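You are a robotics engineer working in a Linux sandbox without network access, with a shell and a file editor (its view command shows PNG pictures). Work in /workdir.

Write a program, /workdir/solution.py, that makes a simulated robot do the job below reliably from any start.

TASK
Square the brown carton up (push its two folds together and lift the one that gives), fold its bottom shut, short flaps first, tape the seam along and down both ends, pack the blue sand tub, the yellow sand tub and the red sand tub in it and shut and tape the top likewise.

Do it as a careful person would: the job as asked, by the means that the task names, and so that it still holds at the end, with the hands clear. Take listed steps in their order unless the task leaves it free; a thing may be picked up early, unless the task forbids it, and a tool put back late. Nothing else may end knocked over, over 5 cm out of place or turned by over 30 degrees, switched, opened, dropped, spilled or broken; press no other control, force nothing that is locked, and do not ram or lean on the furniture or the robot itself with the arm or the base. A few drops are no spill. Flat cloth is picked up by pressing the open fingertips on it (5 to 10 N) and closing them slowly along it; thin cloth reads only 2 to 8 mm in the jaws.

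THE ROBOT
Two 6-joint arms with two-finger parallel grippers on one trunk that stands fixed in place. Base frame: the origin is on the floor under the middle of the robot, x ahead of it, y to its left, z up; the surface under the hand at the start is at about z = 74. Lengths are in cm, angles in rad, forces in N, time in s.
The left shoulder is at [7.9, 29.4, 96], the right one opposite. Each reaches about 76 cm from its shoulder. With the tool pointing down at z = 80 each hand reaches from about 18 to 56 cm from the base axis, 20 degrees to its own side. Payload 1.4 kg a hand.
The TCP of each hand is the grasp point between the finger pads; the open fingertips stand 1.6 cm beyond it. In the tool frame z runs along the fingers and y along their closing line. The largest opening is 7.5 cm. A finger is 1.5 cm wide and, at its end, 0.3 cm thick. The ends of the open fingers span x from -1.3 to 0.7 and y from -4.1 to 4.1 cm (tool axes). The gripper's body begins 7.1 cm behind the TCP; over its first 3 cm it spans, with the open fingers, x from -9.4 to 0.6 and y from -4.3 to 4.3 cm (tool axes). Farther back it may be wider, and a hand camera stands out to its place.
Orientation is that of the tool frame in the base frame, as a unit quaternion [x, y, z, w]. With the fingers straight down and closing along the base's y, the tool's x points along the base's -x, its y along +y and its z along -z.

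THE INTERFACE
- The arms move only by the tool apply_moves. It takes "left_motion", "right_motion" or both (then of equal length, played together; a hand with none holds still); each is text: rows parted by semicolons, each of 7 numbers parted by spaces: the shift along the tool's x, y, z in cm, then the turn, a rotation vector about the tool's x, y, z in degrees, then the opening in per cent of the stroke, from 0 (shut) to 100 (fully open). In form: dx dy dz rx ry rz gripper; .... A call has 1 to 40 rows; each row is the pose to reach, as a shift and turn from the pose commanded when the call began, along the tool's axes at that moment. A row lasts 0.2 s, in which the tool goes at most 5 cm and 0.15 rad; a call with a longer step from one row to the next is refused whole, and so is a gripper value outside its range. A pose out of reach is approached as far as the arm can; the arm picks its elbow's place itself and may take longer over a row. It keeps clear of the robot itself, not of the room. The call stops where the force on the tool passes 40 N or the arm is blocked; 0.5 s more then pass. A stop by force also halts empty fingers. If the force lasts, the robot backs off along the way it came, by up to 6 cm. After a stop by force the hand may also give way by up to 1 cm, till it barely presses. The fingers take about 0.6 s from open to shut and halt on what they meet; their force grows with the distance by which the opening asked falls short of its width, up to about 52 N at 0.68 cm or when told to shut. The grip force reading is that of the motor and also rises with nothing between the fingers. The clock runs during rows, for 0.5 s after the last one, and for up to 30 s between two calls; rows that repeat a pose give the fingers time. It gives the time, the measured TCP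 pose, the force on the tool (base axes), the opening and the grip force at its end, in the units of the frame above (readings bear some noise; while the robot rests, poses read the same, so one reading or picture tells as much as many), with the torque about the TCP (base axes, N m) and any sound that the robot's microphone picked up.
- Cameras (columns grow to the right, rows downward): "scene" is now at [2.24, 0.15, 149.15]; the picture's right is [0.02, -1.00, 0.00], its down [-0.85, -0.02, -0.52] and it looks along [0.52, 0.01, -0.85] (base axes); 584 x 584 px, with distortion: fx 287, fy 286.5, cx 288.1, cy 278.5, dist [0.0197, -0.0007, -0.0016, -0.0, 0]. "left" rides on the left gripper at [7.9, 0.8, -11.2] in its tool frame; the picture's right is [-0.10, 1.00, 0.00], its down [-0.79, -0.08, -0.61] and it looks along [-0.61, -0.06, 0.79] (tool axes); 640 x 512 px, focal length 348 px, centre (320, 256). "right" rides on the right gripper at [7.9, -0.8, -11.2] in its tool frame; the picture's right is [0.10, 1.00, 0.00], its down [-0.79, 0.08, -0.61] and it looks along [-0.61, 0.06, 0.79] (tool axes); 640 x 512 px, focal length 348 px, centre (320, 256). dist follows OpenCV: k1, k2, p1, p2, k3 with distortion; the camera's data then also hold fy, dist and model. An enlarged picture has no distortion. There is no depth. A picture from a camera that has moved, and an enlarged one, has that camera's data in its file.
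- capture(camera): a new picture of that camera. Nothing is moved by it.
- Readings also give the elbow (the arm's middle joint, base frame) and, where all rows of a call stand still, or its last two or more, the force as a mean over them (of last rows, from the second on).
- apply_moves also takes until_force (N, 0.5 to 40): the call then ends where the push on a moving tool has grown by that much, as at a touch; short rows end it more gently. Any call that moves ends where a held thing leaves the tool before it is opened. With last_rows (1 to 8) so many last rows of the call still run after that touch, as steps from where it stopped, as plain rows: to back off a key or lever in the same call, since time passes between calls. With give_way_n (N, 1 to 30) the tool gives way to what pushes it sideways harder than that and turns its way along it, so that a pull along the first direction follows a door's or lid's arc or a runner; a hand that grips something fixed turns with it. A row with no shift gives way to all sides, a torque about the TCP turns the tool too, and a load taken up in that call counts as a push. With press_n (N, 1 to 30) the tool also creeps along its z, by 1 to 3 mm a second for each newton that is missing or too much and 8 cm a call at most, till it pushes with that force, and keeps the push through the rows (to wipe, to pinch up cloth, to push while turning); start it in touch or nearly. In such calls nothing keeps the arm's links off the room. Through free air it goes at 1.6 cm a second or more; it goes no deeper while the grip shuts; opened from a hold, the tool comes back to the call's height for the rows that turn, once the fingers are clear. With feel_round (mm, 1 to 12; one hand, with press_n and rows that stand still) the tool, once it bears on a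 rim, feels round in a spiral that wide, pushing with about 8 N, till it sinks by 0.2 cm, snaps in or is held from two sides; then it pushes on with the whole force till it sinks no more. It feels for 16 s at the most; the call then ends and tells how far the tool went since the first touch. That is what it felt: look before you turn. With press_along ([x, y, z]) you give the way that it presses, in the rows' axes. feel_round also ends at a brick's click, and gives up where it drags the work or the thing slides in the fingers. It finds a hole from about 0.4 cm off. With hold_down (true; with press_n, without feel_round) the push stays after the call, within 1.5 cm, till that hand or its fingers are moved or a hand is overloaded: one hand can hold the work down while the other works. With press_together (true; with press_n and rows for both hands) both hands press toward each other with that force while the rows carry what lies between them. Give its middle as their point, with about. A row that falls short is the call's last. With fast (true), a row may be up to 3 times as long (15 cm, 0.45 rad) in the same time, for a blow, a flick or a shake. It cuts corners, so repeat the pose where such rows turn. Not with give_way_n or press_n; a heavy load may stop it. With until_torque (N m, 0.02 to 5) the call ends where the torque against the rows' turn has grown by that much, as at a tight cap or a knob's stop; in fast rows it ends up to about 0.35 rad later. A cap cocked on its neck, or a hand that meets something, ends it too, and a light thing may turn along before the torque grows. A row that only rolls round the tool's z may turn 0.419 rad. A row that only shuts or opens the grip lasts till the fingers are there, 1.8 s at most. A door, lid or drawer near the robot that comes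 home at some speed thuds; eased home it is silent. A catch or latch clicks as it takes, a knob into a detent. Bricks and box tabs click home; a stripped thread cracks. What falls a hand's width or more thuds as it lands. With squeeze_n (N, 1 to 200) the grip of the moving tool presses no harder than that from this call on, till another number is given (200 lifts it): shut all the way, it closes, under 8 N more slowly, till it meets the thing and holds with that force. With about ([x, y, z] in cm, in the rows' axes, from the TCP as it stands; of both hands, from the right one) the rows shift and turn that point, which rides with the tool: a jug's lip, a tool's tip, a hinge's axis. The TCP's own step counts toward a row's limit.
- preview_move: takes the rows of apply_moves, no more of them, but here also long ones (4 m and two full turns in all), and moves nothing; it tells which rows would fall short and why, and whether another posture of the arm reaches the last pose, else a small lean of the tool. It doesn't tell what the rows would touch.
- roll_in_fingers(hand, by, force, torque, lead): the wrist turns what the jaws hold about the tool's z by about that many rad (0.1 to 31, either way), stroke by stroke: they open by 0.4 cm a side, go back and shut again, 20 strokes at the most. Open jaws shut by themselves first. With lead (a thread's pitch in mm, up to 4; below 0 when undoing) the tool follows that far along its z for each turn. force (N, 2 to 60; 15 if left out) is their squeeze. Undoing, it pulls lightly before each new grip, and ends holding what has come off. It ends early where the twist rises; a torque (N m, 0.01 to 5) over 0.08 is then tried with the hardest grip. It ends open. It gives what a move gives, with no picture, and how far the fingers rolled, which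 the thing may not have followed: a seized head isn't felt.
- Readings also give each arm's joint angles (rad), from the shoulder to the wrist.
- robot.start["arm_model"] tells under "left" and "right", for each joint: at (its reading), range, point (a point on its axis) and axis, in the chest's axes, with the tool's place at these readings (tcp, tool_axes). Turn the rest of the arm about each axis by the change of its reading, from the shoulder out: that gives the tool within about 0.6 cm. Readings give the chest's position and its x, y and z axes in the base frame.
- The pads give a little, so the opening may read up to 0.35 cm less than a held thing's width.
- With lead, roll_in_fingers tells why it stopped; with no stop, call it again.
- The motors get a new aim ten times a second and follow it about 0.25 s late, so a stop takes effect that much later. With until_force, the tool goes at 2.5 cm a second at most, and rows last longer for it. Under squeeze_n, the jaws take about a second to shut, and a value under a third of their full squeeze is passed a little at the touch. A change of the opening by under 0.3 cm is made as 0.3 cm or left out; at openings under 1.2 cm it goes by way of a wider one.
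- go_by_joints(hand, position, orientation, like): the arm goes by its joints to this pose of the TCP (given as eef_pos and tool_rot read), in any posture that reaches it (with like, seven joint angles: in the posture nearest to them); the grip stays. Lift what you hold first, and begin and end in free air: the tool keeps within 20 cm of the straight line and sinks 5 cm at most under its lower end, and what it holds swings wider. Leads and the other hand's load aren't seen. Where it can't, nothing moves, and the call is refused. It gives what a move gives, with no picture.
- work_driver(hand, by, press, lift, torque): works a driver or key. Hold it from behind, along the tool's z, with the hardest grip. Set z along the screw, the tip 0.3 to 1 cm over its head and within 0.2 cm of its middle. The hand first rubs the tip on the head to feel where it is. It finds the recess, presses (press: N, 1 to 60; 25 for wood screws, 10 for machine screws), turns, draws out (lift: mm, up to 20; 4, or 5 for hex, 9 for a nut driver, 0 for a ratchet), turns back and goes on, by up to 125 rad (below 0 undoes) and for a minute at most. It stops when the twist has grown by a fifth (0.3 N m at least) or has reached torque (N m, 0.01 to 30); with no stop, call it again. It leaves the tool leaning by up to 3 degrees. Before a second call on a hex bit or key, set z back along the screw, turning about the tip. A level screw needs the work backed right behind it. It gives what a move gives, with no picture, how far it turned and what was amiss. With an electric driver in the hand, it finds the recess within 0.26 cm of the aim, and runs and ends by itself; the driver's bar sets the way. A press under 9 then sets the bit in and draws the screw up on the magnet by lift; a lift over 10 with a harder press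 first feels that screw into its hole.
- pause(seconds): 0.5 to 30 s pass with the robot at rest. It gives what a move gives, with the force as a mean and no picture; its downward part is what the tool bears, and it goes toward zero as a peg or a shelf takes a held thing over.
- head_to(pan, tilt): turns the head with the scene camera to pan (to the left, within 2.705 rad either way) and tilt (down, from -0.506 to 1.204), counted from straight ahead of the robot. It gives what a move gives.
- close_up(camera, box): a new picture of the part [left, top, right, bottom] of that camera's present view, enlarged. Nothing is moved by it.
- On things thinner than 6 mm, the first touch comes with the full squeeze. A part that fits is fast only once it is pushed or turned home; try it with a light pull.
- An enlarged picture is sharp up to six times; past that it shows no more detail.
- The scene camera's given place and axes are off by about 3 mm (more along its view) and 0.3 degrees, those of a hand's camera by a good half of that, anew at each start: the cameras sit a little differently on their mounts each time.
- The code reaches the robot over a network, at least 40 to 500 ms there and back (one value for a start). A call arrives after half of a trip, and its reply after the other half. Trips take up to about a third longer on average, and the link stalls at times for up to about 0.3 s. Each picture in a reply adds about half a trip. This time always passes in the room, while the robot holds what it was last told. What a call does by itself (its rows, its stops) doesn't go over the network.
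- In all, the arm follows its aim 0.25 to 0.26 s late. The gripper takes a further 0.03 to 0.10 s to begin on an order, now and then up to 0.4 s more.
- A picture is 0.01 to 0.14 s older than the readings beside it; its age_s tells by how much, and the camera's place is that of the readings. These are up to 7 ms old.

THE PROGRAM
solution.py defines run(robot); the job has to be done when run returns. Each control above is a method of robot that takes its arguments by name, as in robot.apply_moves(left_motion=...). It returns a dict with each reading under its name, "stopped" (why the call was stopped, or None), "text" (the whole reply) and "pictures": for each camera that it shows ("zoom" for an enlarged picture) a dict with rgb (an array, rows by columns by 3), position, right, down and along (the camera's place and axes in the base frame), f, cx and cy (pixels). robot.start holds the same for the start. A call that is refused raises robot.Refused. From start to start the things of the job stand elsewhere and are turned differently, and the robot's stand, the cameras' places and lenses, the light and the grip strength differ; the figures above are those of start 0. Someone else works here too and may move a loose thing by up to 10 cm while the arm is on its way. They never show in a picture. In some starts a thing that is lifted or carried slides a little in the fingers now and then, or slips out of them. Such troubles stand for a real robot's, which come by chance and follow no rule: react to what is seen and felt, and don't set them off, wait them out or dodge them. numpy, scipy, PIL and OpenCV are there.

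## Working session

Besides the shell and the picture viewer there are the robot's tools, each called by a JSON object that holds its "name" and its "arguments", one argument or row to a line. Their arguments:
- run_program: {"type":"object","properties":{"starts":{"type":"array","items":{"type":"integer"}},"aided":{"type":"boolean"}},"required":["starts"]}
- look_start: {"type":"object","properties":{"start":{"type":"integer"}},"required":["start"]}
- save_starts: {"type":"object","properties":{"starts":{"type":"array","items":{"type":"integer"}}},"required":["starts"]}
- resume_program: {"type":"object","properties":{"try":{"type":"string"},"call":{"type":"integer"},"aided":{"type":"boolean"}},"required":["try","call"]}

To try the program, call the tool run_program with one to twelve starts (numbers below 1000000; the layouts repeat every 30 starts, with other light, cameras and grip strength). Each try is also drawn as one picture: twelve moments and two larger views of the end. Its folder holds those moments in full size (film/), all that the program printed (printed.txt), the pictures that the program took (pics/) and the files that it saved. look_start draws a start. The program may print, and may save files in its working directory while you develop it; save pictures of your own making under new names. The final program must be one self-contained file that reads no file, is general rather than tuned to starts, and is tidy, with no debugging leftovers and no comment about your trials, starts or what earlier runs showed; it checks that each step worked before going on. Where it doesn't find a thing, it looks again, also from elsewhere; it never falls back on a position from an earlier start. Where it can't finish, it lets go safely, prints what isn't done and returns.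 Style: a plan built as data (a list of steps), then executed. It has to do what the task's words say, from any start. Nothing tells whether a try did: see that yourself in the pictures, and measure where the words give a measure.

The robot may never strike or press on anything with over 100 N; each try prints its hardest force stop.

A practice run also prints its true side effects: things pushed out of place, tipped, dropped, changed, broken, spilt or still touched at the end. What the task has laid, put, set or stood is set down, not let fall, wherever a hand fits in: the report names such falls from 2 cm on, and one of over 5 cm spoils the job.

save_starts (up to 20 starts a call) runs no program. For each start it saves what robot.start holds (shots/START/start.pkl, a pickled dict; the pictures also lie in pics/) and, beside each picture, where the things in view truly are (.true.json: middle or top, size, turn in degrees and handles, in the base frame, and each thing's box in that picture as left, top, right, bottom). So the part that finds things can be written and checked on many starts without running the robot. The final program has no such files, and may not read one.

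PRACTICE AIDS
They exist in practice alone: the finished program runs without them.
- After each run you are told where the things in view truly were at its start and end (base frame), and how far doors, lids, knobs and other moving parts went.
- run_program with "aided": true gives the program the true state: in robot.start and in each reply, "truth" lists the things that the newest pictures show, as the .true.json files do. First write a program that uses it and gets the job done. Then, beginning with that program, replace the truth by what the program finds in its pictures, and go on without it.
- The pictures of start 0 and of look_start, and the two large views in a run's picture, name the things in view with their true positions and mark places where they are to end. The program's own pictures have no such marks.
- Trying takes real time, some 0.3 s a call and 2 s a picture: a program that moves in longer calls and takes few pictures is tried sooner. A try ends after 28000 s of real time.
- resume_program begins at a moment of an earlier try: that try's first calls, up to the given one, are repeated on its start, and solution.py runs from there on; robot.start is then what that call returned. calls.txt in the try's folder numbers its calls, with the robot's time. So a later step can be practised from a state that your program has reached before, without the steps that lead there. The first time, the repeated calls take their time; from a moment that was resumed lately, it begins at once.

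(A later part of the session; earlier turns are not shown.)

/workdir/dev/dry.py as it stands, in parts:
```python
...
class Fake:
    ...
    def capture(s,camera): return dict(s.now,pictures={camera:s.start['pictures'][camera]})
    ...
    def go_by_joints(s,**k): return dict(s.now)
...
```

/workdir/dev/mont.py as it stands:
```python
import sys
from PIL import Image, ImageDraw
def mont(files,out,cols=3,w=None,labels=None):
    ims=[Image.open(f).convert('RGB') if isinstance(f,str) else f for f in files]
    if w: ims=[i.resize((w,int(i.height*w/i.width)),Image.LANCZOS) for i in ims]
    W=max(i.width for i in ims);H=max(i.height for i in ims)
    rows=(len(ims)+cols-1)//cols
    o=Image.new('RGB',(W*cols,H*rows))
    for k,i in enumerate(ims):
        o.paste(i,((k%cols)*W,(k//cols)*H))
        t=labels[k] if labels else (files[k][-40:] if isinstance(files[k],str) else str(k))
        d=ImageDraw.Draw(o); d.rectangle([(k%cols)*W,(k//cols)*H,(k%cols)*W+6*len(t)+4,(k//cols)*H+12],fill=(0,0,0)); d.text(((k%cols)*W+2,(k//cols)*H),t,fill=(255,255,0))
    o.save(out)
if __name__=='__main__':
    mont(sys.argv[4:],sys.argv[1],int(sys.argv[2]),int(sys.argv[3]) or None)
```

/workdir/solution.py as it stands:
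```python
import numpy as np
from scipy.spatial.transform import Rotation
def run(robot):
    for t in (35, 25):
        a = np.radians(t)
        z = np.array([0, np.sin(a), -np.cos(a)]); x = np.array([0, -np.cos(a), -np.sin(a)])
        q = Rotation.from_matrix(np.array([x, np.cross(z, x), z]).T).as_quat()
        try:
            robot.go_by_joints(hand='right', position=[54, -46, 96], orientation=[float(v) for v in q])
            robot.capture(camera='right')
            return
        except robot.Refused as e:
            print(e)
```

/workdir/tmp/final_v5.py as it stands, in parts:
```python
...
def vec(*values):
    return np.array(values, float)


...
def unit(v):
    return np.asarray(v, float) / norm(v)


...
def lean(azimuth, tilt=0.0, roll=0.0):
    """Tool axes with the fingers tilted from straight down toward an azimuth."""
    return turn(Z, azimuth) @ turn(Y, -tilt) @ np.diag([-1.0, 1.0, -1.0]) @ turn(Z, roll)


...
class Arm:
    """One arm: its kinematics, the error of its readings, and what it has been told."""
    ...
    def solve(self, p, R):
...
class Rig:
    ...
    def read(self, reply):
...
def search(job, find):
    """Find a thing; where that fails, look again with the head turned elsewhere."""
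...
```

{"name": "resume_program", "arguments": {
  "try": "136_start263",
  "call": 619,
  "aided": true
}}

```text
start 263: the program ran to its end; ended at 1354 s after 2 calls; force stops 0; side effects: none; picture: runs/137_start263/film.png
truly, at the start (base frame, cm): brown carton middle [41.4, -25.7, 74.2], turned -85.0 degrees; blue sand tub middle [49.1, 4.8, 76.5], turned -113.0 degrees; brown carton inside top [36.9, -26.0, 81.8], turned -85.0 degrees; yellow sand tub middle [51.3, -4.8, 76.5], turned -75.0 degrees; red sand tub middle [58.0, 2.5, 76.5], turned -106.0 degrees; brown carton left bottom flap middle [32.6, -22.9, 74.8], turned to 0.0 degrees (shut 90.0, open 0.0); brown carton front bottom flap middle [32.5, -26.4, 74.2], turned to 0.0 degrees (shut 90.0, open 0.0); brown carton left wall middle [41.0, -22.2, 74.8], turned to 2.0 degrees (shut 90.0, open 0.0); brown carton back bottom flap middle [33.8, -41.4, 75.1], turned to 0.0 degrees (shut 90.0, open 0.0); brown carton back wall middle [42.7, -40.6, 75.1], turned to 178.0 degrees (shut 90.0, open 0.0); brown carton left top flap middle [49.5, -21.4, 74.8], turned to 0.0 degrees (shut 90.0, open 0.0); brown carton front top flap middle [50.2, -24.9, 74.2], turned to 0.0 degrees (shut 90.0, open 0.0); folded yellow t-shirt middle [46.8, 25.8, 77.1], turned -89.0 degrees; brown carton back top flap middle [51.5, -39.8, 75.1], turned to 0.0 degrees (shut 90.0, open 0.0); folded yellow t-shirt middle [47.9, 25.1, 75.0], turned -91.0 degrees; order tray middle [52.8, -0.2, 74.6], turned -94.0 degrees
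truly, at the end (base frame, cm): brown carton middle [52.9, -20.4, 79.2], turned -50.0 degrees; blue sand tub middle [47.5, -24.8, 76.4], turned -116.0 degrees; red sand tub middle [50.8, -31.2, 76.8], turned -174.0 degrees; brown carton back wall middle [41.3, -30.4, 79.2], turned to 91.2 degrees (shut 90.0, open 0.0); brown carton back top flap middle [44.2, -28.0, 84.3], turned to 90.2 degrees (shut 90.0, open 0.0); folded yellow t-shirt middle [46.8, 25.8, 77.1], turned -89.0 degrees; folded yellow t-shirt middle [47.9, 25.1, 75.0], turned -91.0 degrees; brown carton right top flap middle [51.8, -31.1, 83.9], turned to 89.9 degrees (shut 90.0, open 0.0); brown carton left top flap middle [42.4, -19.7, 83.9], turned to 89.9 degrees (shut 90.0, open 0.0); brown carton back bottom flap middle [44.2, -28.0, 74.2], turned to 90.0 degrees (shut 90.0, open 0.0); brown carton right wall middle [54.3, -34.0, 79.2], turned to 88.8 degrees (shut 90.0, open 0.0); brown carton front top flap middle [50.0, -22.8, 84.3], turned to 90.2 degrees (shut 90.0, open 0.0); brown carton left wall middle [39.9, -16.8, 79.2], turned to 88.8 degrees (shut 90.0, open 0.0); red tape gun middle [50.6, -66.8, 76.9], turned -7.0 degrees
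truly, parts that move: brown carton left bottom flap turns from 90 (shut) to 0 (open) degrees: 0 at the start, 0 to 145.7 on the way, 89.7 at the end; brown carton front bottom flap turns from 90 (shut) to 0 (open) degrees: 0 at the start, -34.7 to 90.3 on the way, 90 at the end; brown carton left wall turns from 90 (shut) to 0 (open) degrees: 2 at the start, 2 to 135 on the way, 88.8 at the end; brown carton back bottom flap turns from 90 (shut) to 0 (open) degrees: 0 at the start, -20.2 to 90.3 on the way, 90 at the end; brown carton back wall turns from 90 (shut) to 0 (open) degrees: 178 at the start, 45 to 178 on the way, 91.2 at the end; brown carton left top flap turns from 90 (shut) to 0 (open) degrees: 0 at the start, 0 to 125.3 on the way, 89.9 at the end; brown carton front top flap turns from 90 (shut) to 0 (open) degrees: 0 at the start, -22.9 to 90.3 on the way, 90.2 at the end; brown carton back top flap turns from 90 (shut) to 0 (open) degrees: 0 at the start, -33.9 to 90.3 on the way, 90.2 at the end
it found no way there; nothing moved
it found no way there; nothing moved
```

{"name": "resume_program", "arguments": {
  "try": "136_start284",
  "call": 620,
  "aided": true
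}}

```text
start 284: the program ran to its end; ended at 1329 s after 2 calls; force stops 0; side effects: none; picture: runs/138_start284/film.png
truly, at the start (base frame, cm): brown carton middle [51.5, -26.0, 74.2], turned -90.0 degrees; blue sand tub middle [49.5, 3.7, 76.5], turned -109.0 degrees; brown carton inside top [47.0, -26.0, 81.8], turned -90.0 degrees; yellow sand tub middle [52.3, -5.7, 76.5], turned -71.0 degrees; red sand tub middle [58.5, 2.0, 76.5], turned -102.0 degrees; brown carton left bottom flap middle [43.0, -22.5, 74.8], turned to 0.0 degrees (shut 90.0, open 0.0); brown carton front bottom flap middle [42.6, -26.0, 74.2], turned to 0.0 degrees (shut 90.0, open 0.0); brown carton back bottom flap middle [42.6, -41.0, 75.1], turned to 0.0 degrees (shut 90.0, open 0.0); brown carton left wall middle [51.5, -22.5, 74.8], turned to 2.0 degrees (shut 90.0, open 0.0); brown carton back wall middle [51.5, -41.0, 75.1], turned to 178.0 degrees (shut 90.0, open 0.0); folded yellow t-shirt middle [51.8, 25.8, 77.1], turned -89.0 degrees; brown carton left top flap middle [60.0, -22.5, 74.8], turned to 0.0 degrees (shut 90.0, open 0.0); brown carton front top flap middle [60.4, -26.0, 74.2], turned to 0.0 degrees (shut 90.0, open 0.0); folded yellow t-shirt middle [52.9, 25.1, 75.0], turned -91.0 degrees; brown carton back top flap middle [60.4, -41.0, 75.1], turned to 0.0 degrees (shut 90.0, open 0.0); order tray middle [53.5, -1.0, 74.6], turned -90.0 degrees
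truly, at the end (base frame, cm): blue sand tub middle [47.4, -26.1, 76.4], turned 64.0 degrees; yellow sand tub middle [42.5, -22.1, 76.8], turned 40.0 degrees; red sand tub middle [50.4, -32.3, 76.8], turned -170.0 degrees; brown carton back wall middle [41.2, -31.6, 79.2], turned to 91.3 degrees (shut 90.0, open 0.0); brown carton back top flap middle [44.2, -29.2, 84.3], turned to 90.2 degrees (shut 90.0, open 0.0); brown carton right top flap middle [51.7, -32.5, 83.9], turned to 89.9 degrees (shut 90.0, open 0.0); brown carton left top flap middle [42.5, -20.9, 83.9], turned to 89.9 degrees (shut 90.0, open 0.0); folded yellow t-shirt middle [51.8, 25.8, 77.1], turned -89.0 degrees; brown carton back bottom flap middle [44.2, -29.2, 74.2], turned to 90.0 degrees (shut 90.0, open 0.0); folded yellow t-shirt middle [52.9, 25.1, 75.0], turned -91.0 degrees; brown carton right wall middle [54.1, -35.4, 79.2], turned to 88.7 degrees (shut 90.0, open 0.0); brown carton front top flap middle [50.0, -24.2, 84.3], turned to 90.2 degrees (shut 90.0, open 0.0); brown carton left wall middle [40.1, -18.0, 79.2], turned to 88.7 degrees (shut 90.0, open 0.0)
truly, parts that move: brown carton left bottom flap turns from 90 (shut) to 0 (open) degrees: 0 at the start, 0 to 144.6 on the way, 89.7 at the end; brown carton front bottom flap turns from 90 (shut) to 0 (open) degrees: 0 at the start, -35 to 90.3 on the way, 90 at the end; brown carton back bottom flap turns from 90 (shut) to 0 (open) degrees: 0 at the start, -20.1 to 90.3 on the way, 90 at the end; brown carton left wall turns from 90 (shut) to 0 (open) degrees: 2 at the start, 2 to 135 on the way, 88.7 at the end; brown carton back wall turns from 90 (shut) to 0 (open) degrees: 178 at the start, 45 to 178 on the way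, 91.3 at the end; brown carton left top flap turns from 90 (shut) to 0 (open) degrees: 0 at the start, 0 to 128 on the way, 89.9 at the end; brown carton front top flap turns from 90 (shut) to 0 (open) degrees: 0 at the start, -22.5 to 90.3 on the way, 90.2 at the end; brown carton back top flap turns from 90 (shut) to 0 (open) degrees: 0 at the start, -34.1 to 90.3 on the way, 90.2 at the end
it found no way there; nothing moved
it found no way there; nothing moved
```

```bash
cd /workdir && cat > tmp/c3.py <<'E'
import numpy as np,re,json
from scipy.spatial.transform import Rotation as Rot
g={'__name__':'lib'}; exec(compile(open('tmp/final_v5.py').read(),'s','exec'),g); globals().update(g)
ARM0=eval(re.search(r'^ARM0 = (.*)$',open('src/dev.py').read(),re.M).group(1))
arm=Arm('right',ARM0['right'],vec(0,0,96))
C=np.array([[0.10,1,0],[-0.79,0.08,-0.61],[-0.61,0.06,0.79]])
wall=vec(54.2,-34.7,80); nrm=vec(0.64,-0.77,0); out=[]
for x in (42,47,52,57):
 for y in (-44,-50,-56):
  for az in range(-30,130,15):
   for tilt in (0,15,30,45):
    R=lean(az,tilt); p=vec(x,y,93)
    cam=p+R@vec(7.9,-0.8,-11.2); d=C@R.T@(wall-cam)
    if d[2]<5: continue
    u,v=320+348*d[0]/d[2],256+348*d[1]/d[2]
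    face=unit(cam-wall)@nrm
    if not(80<u<600 and 40<v<230) or face<0.35: continue
    q,m=arm.solve(p,R)
    if m>0.15: out.append((round(float(face),2),round(float(m),2),[x,y,93],[round(float(k),4) for k in Rot.from_matrix(R).as_quat()],az,tilt,int(u),int(v)))
out.sort(reverse=True)
for o in out[:8]: print(o)
open('solution.py','w').write('''POSES=%r
def run(robot):
    for p,q in POSES:
        try:
            robot.go_by_joints(hand='right', position=p, orientation=q)
            robot.capture(camera='right')
            return
        except robot.Refused as e:
            print(e)
'''%[(o[2],o[3]) for o in out[:10]])
E
./py tmp/c3.py
```

```text
Traceback (most recent call last):
  File "/workdir/tmp/c3.py", line 18, in <module>
    q,m=arm.solve(p,R)
        ~~~~~~~~~^^^^^
  File "s", line 186, in solve
  File "s", line 169, in ik
TypeError: unsupported operand type(s) for +: 'NoneType' and 'float'
```

```bash
cd /workdir && sed -i 's/^C=np.array/arm.q=np.array([-0.5,0.6,1.4,0.9,0.5,0.0]); arm.point=TCP\nC=np.array/' tmp/c3.py && ./py tmp/c3.py
```

```text
(0.43, 0.51, [57, -44, 93], [-0.3536, 0.8536, 0.1464, 0.3536], 45, 45, 476, 49)
(0.42, 0.66, [57, -50, 93], [-0.2391, 0.8924, 0.099, 0.3696], 30, 45, 567, 68)
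(0.41, 0.2, [52, -44, 93], [-0.4619, 0.8001, 0.1913, 0.3314], 60, 45, 362, 86)
(0.39, 0.38, [52, -50, 93], [-0.3536, 0.8536, 0.1464, 0.3536], 45, 45, 435, 119)
(0.38, 0.53, [52, -56, 93], [-0.2391, 0.8924, 0.099, 0.3696], 30, 45, 529, 130)
(0.38, 0.19, [52, -50, 93], [-0.3696, 0.8924, 0.099, 0.2391], 45, 30, 420, 175)
(0.38, 0.16, [52, -56, 93], [-0.25, 0.933, 0.067, 0.25], 30, 30, 508, 184)
(0.36, 0.17, [47, -56, 93], [-0.3536, 0.8536, 0.1464, 0.3536], 45, 45, 411, 158)
```

{"name": "resume_program", "arguments": {
  "try": "136_start284",
  "call": 620,
  "aided": true
}}

```text
start 284: the program ran to its end; ended at 1330 s after 2 calls; force stops 0; side effects: none; picture: runs/139_start284/film.png
truly, at the start (base frame, cm): brown carton middle [51.5, -26.0, 74.2], turned -90.0 degrees; blue sand tub middle [49.5, 3.7, 76.5], turned -109.0 degrees; brown carton inside top [47.0, -26.0, 81.8], turned -90.0 degrees; yellow sand tub middle [52.3, -5.7, 76.5], turned -71.0 degrees; red sand tub middle [58.5, 2.0, 76.5], turned -102.0 degrees; brown carton left bottom flap middle [43.0, -22.5, 74.8], turned to 0.0 degrees (shut 90.0, open 0.0); brown carton front bottom flap middle [42.6, -26.0, 74.2], turned to 0.0 degrees (shut 90.0, open 0.0); brown carton back bottom flap middle [42.6, -41.0, 75.1], turned to 0.0 degrees (shut 90.0, open 0.0); brown carton left wall middle [51.5, -22.5, 74.8], turned to 2.0 degrees (shut 90.0, open 0.0); brown carton back wall middle [51.5, -41.0, 75.1], turned to 178.0 degrees (shut 90.0, open 0.0); folded yellow t-shirt middle [51.8, 25.8, 77.1], turned -89.0 degrees; brown carton left top flap middle [60.0, -22.5, 74.8], turned to 0.0 degrees (shut 90.0, open 0.0); brown carton front top flap middle [60.4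, -26.0, 74.2], turned to 0.0 degrees (shut 90.0, open 0.0); folded yellow t-shirt middle [52.9, 25.1, 75.0], turned -91.0 degrees; brown carton back top flap middle [60.4, -41.0, 75.1], turned to 0.0 degrees (shut 90.0, open 0.0); order tray middle [53.5, -1.0, 74.6], turned -90.0 degrees
truly, at the end (base frame, cm): brown carton middle [53.0, -21.8, 79.2], turned -51.0 degrees; brown carton right top flap middle [51.7, -32.5, 83.9], turned to 89.9 degrees (shut 90.0, open 0.0); brown carton right wall middle [54.1, -35.4, 79.2], turned to 88.7 degrees (shut 90.0, open 0.0); brown carton back top flap middle [44.2, -29.2, 84.3], turned to 90.2 degrees (shut 90.0, open 0.0); brown carton front top flap middle [50.0, -24.2, 84.3], turned to 90.2 degrees (shut 90.0, open 0.0); brown carton back wall middle [41.2, -31.6, 79.2], turned to 91.3 degrees (shut 90.0, open 0.0); red tape gun middle [55.9, -63.5, 76.9], turned 6.0 degrees; green fabric paint middle [78.0, -47.0, 77.9], turned -90.0 degrees; brown carton left top flap middle [42.5, -20.9, 83.9], turned to 89.9 degrees (shut 90.0, open 0.0); brown carton left wall middle [40.1, -18.0, 79.2], turned to 88.7 degrees (shut 90.0, open 0.0); folded yellow t-shirt middle [51.8, 25.8, 77.1], turned -89.0 degrees; candelabra leaflet middle [94.4, -30.5, 87.3], turned -90.0 degrees; folded yellow t-shirt middle [52.9, 25.1, 75.0], turned -91.0 degrees; tea towel middle [52.7, -83.9, 76.1], its own corners [[41.5, -84.5, 74.1], [50.6, -88.7, 74.1], [65.5, -86.2, 74.1], [51.2, -86.6, 79.9]], 20% lying open
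truly, parts that move: brown carton left bottom flap turns from 90 (shut) to 0 (open) degrees: 0 at the start, 0 to 0 on the way, 0 at the end; brown carton front bottom flap turns from 90 (shut) to 0 (open) degrees: 0 at the start, 0 to 0 on the way, 0 at the end; brown carton back bottom flap turns from 90 (shut) to 0 (open) degrees: 0 at the start, 0 to 90 on the way, 90 at the end; brown carton left wall turns from 90 (shut) to 0 (open) degrees: 2 at the start, 2 to 88.7 on the way, 88.7 at the end; brown carton back wall turns from 90 (shut) to 0 (open) degrees: 178 at the start, 91.3 to 178 on the way, 91.3 at the end; brown carton left top flap turns from 90 (shut) to 0 (open) degrees: 0 at the start, 0 to 89.9 on the way, 89.9 at the end; brown carton front top flap turns from 90 (shut) to 0 (open) degrees: 0 at the start, 0 to 90.2 on the way, 90.2 at the end; brown carton back top flap turns from 90 (shut) to 0 (open) degrees: 0 at the start, 0 to 90.2 on the way, 90.2 at the end
```

{"name": "resume_program", "arguments": {
  "try": "136_start263",
  "call": 619,
  "aided": true
}}

```text
start 263: the program ran to its end; ended at 1356 s after 2 calls; force stops 0; side effects: none; picture: runs/140_start263/film.png
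truly, at the start (base frame, cm): brown carton middle [41.4, -25.7, 74.2], turned -85.0 degrees; blue sand tub middle [49.1, 4.8, 76.5], turned -113.0 degrees; brown carton inside top [36.9, -26.0, 81.8], turned -85.0 degrees; yellow sand tub middle [51.3, -4.8, 76.5], turned -75.0 degrees; red sand tub middle [58.0, 2.5, 76.5], turned -106.0 degrees; brown carton left bottom flap middle [32.6, -22.9, 74.8], turned to 0.0 degrees (shut 90.0, open 0.0); brown carton front bottom flap middle [32.5, -26.4, 74.2], turned to 0.0 degrees (shut 90.0, open 0.0); brown carton left wall middle [41.0, -22.2, 74.8], turned to 2.0 degrees (shut 90.0, open 0.0); brown carton back bottom flap middle [33.8, -41.4, 75.1], turned to 0.0 degrees (shut 90.0, open 0.0); brown carton back wall middle [42.7, -40.6, 75.1], turned to 178.0 degrees (shut 90.0, open 0.0); brown carton left top flap middle [49.5, -21.4, 74.8], turned to 0.0 degrees (shut 90.0, open 0.0); brown carton front top flap middle [50.2, -24.9, 74.2], turned to 0.0 degrees (shut 90.0, open 0.0); folded yellow t-shirt middle [46.8, 25.8, 77.1], turned -89.0 degrees; brown carton back top flap middle [51.5, -39.8, 75.1], turned to 0.0 degrees (shut 90.0, open 0.0); folded yellow t-shirt middle [47.9, 25.1, 75.0], turned -91.0 degrees; order tray middle [52.8, -0.2, 74.6], turned -94.0 degrees
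truly, at the end (base frame, cm): brown carton middle [52.9, -20.4, 79.2], turned -50.0 degrees; brown carton right top flap middle [51.8, -31.1, 83.9], turned to 89.9 degrees (shut 90.0, open 0.0); brown carton right wall middle [54.3, -34.0, 79.2], turned to 88.8 degrees (shut 90.0, open 0.0); brown carton back top flap middle [44.2, -28.0, 84.3], turned to 90.2 degrees (shut 90.0, open 0.0); green fabric paint middle [73.0, -47.0, 77.9], turned -90.0 degrees; brown carton front top flap middle [50.0, -22.8, 84.3], turned to 90.2 degrees (shut 90.0, open 0.0); brown carton back wall middle [41.3, -30.4, 79.2], turned to 91.2 degrees (shut 90.0, open 0.0); red tape gun middle [50.6, -66.8, 76.9], turned -7.0 degrees; brown carton left top flap middle [42.4, -19.7, 83.9], turned to 89.9 degrees (shut 90.0, open 0.0); brown carton left wall middle [39.9, -16.8, 79.2], turned to 88.8 degrees (shut 90.0, open 0.0); candelabra leaflet middle [89.4, -30.5, 87.3], turned -90.0 degrees; folded yellow t-shirt middle [46.8, 25.8, 77.1], turned -89.0 degrees; folded yellow t-shirt middle [47.9, 25.1, 75.0], turned -91.0 degrees; tea towel middle [47.7, -83.9, 76.1], its own corners [[36.5, -84.5, 74.1], [45.6, -88.7, 74.1], [60.5, -86.2, 74.1], [46.2, -86.6, 79.9]], 20% lying open
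truly, parts that move: brown carton left bottom flap turns from 90 (shut) to 0 (open) degrees: 0 at the start, 0 to 0 on the way, 0 at the end; brown carton front bottom flap turns from 90 (shut) to 0 (open) degrees: 0 at the start, 0 to 0 on the way, 0 at the end; brown carton left wall turns from 90 (shut) to 0 (open) degrees: 2 at the start, 2 to 88.8 on the way, 88.8 at the end; brown carton back bottom flap turns from 90 (shut) to 0 (open) degrees: 0 at the start, 0 to 90 on the way, 90 at the end; brown carton back wall turns from 90 (shut) to 0 (open) degrees: 178 at the start, 91.2 to 178 on the way, 91.2 at the end; brown carton left top flap turns from 90 (shut) to 0 (open) degrees: 0 at the start, 0 to 89.9 on the way, 89.9 at the end; brown carton front top flap turns from 90 (shut) to 0 (open) degrees: 0 at the start, 0 to 90.2 on the way, 90.2 at the end; brown carton back top flap turns from 90 (shut) to 0 (open) degrees: 0 at the start, 0 to 90.2 on the way, 90.2 at the end
```

```bash
cd /workdir && cp tmp/final_v5.py solution.py && md5sum solution.py runs/136_start317/solution.py; ./py dev/mont.py tmp/m.png 2 800 $(for d in runs/139_* runs/140_*; do ls $d/pics/*right.png | tail -1; done)
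```

```text
e77902776230df485e9171ec61aecd1b  solution.py
e77902776230df485e9171ec61aecd1b  runs/136_start317/solution.py
```

View /workdir/tmp/m.png

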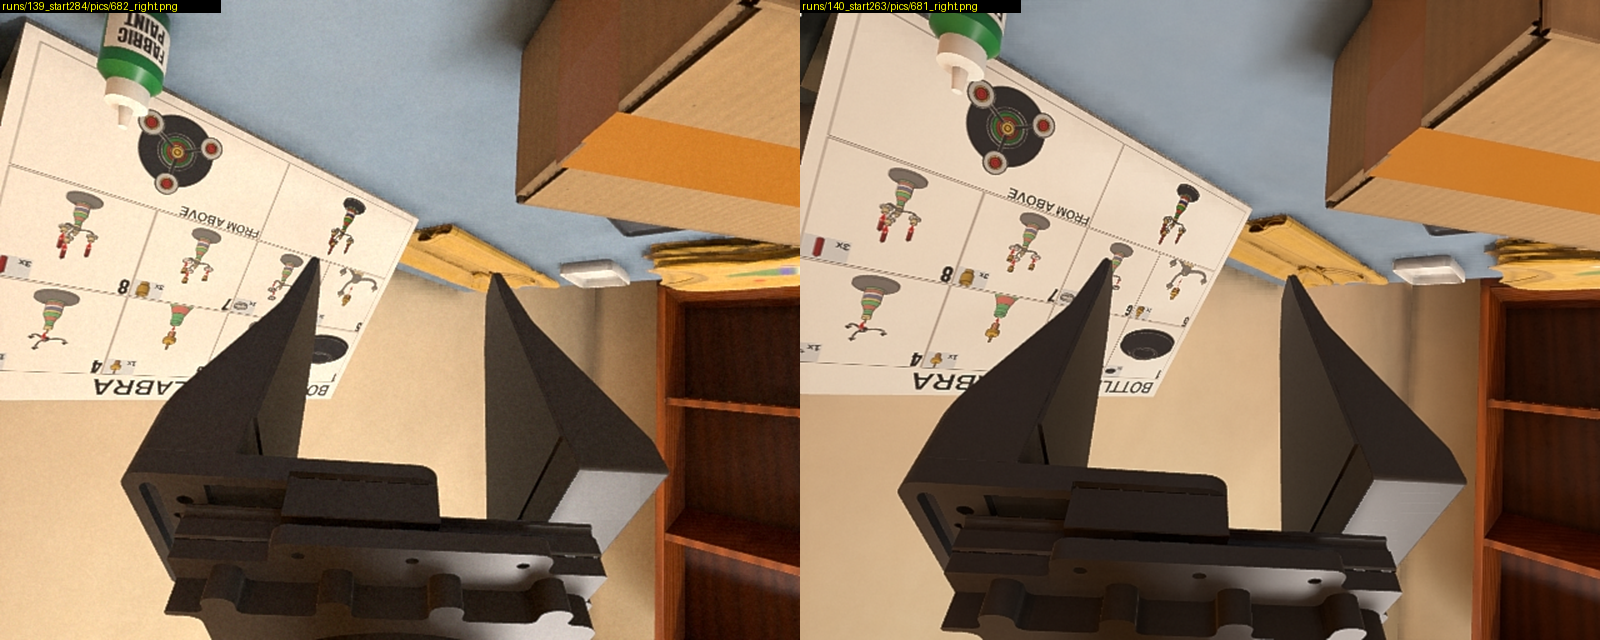

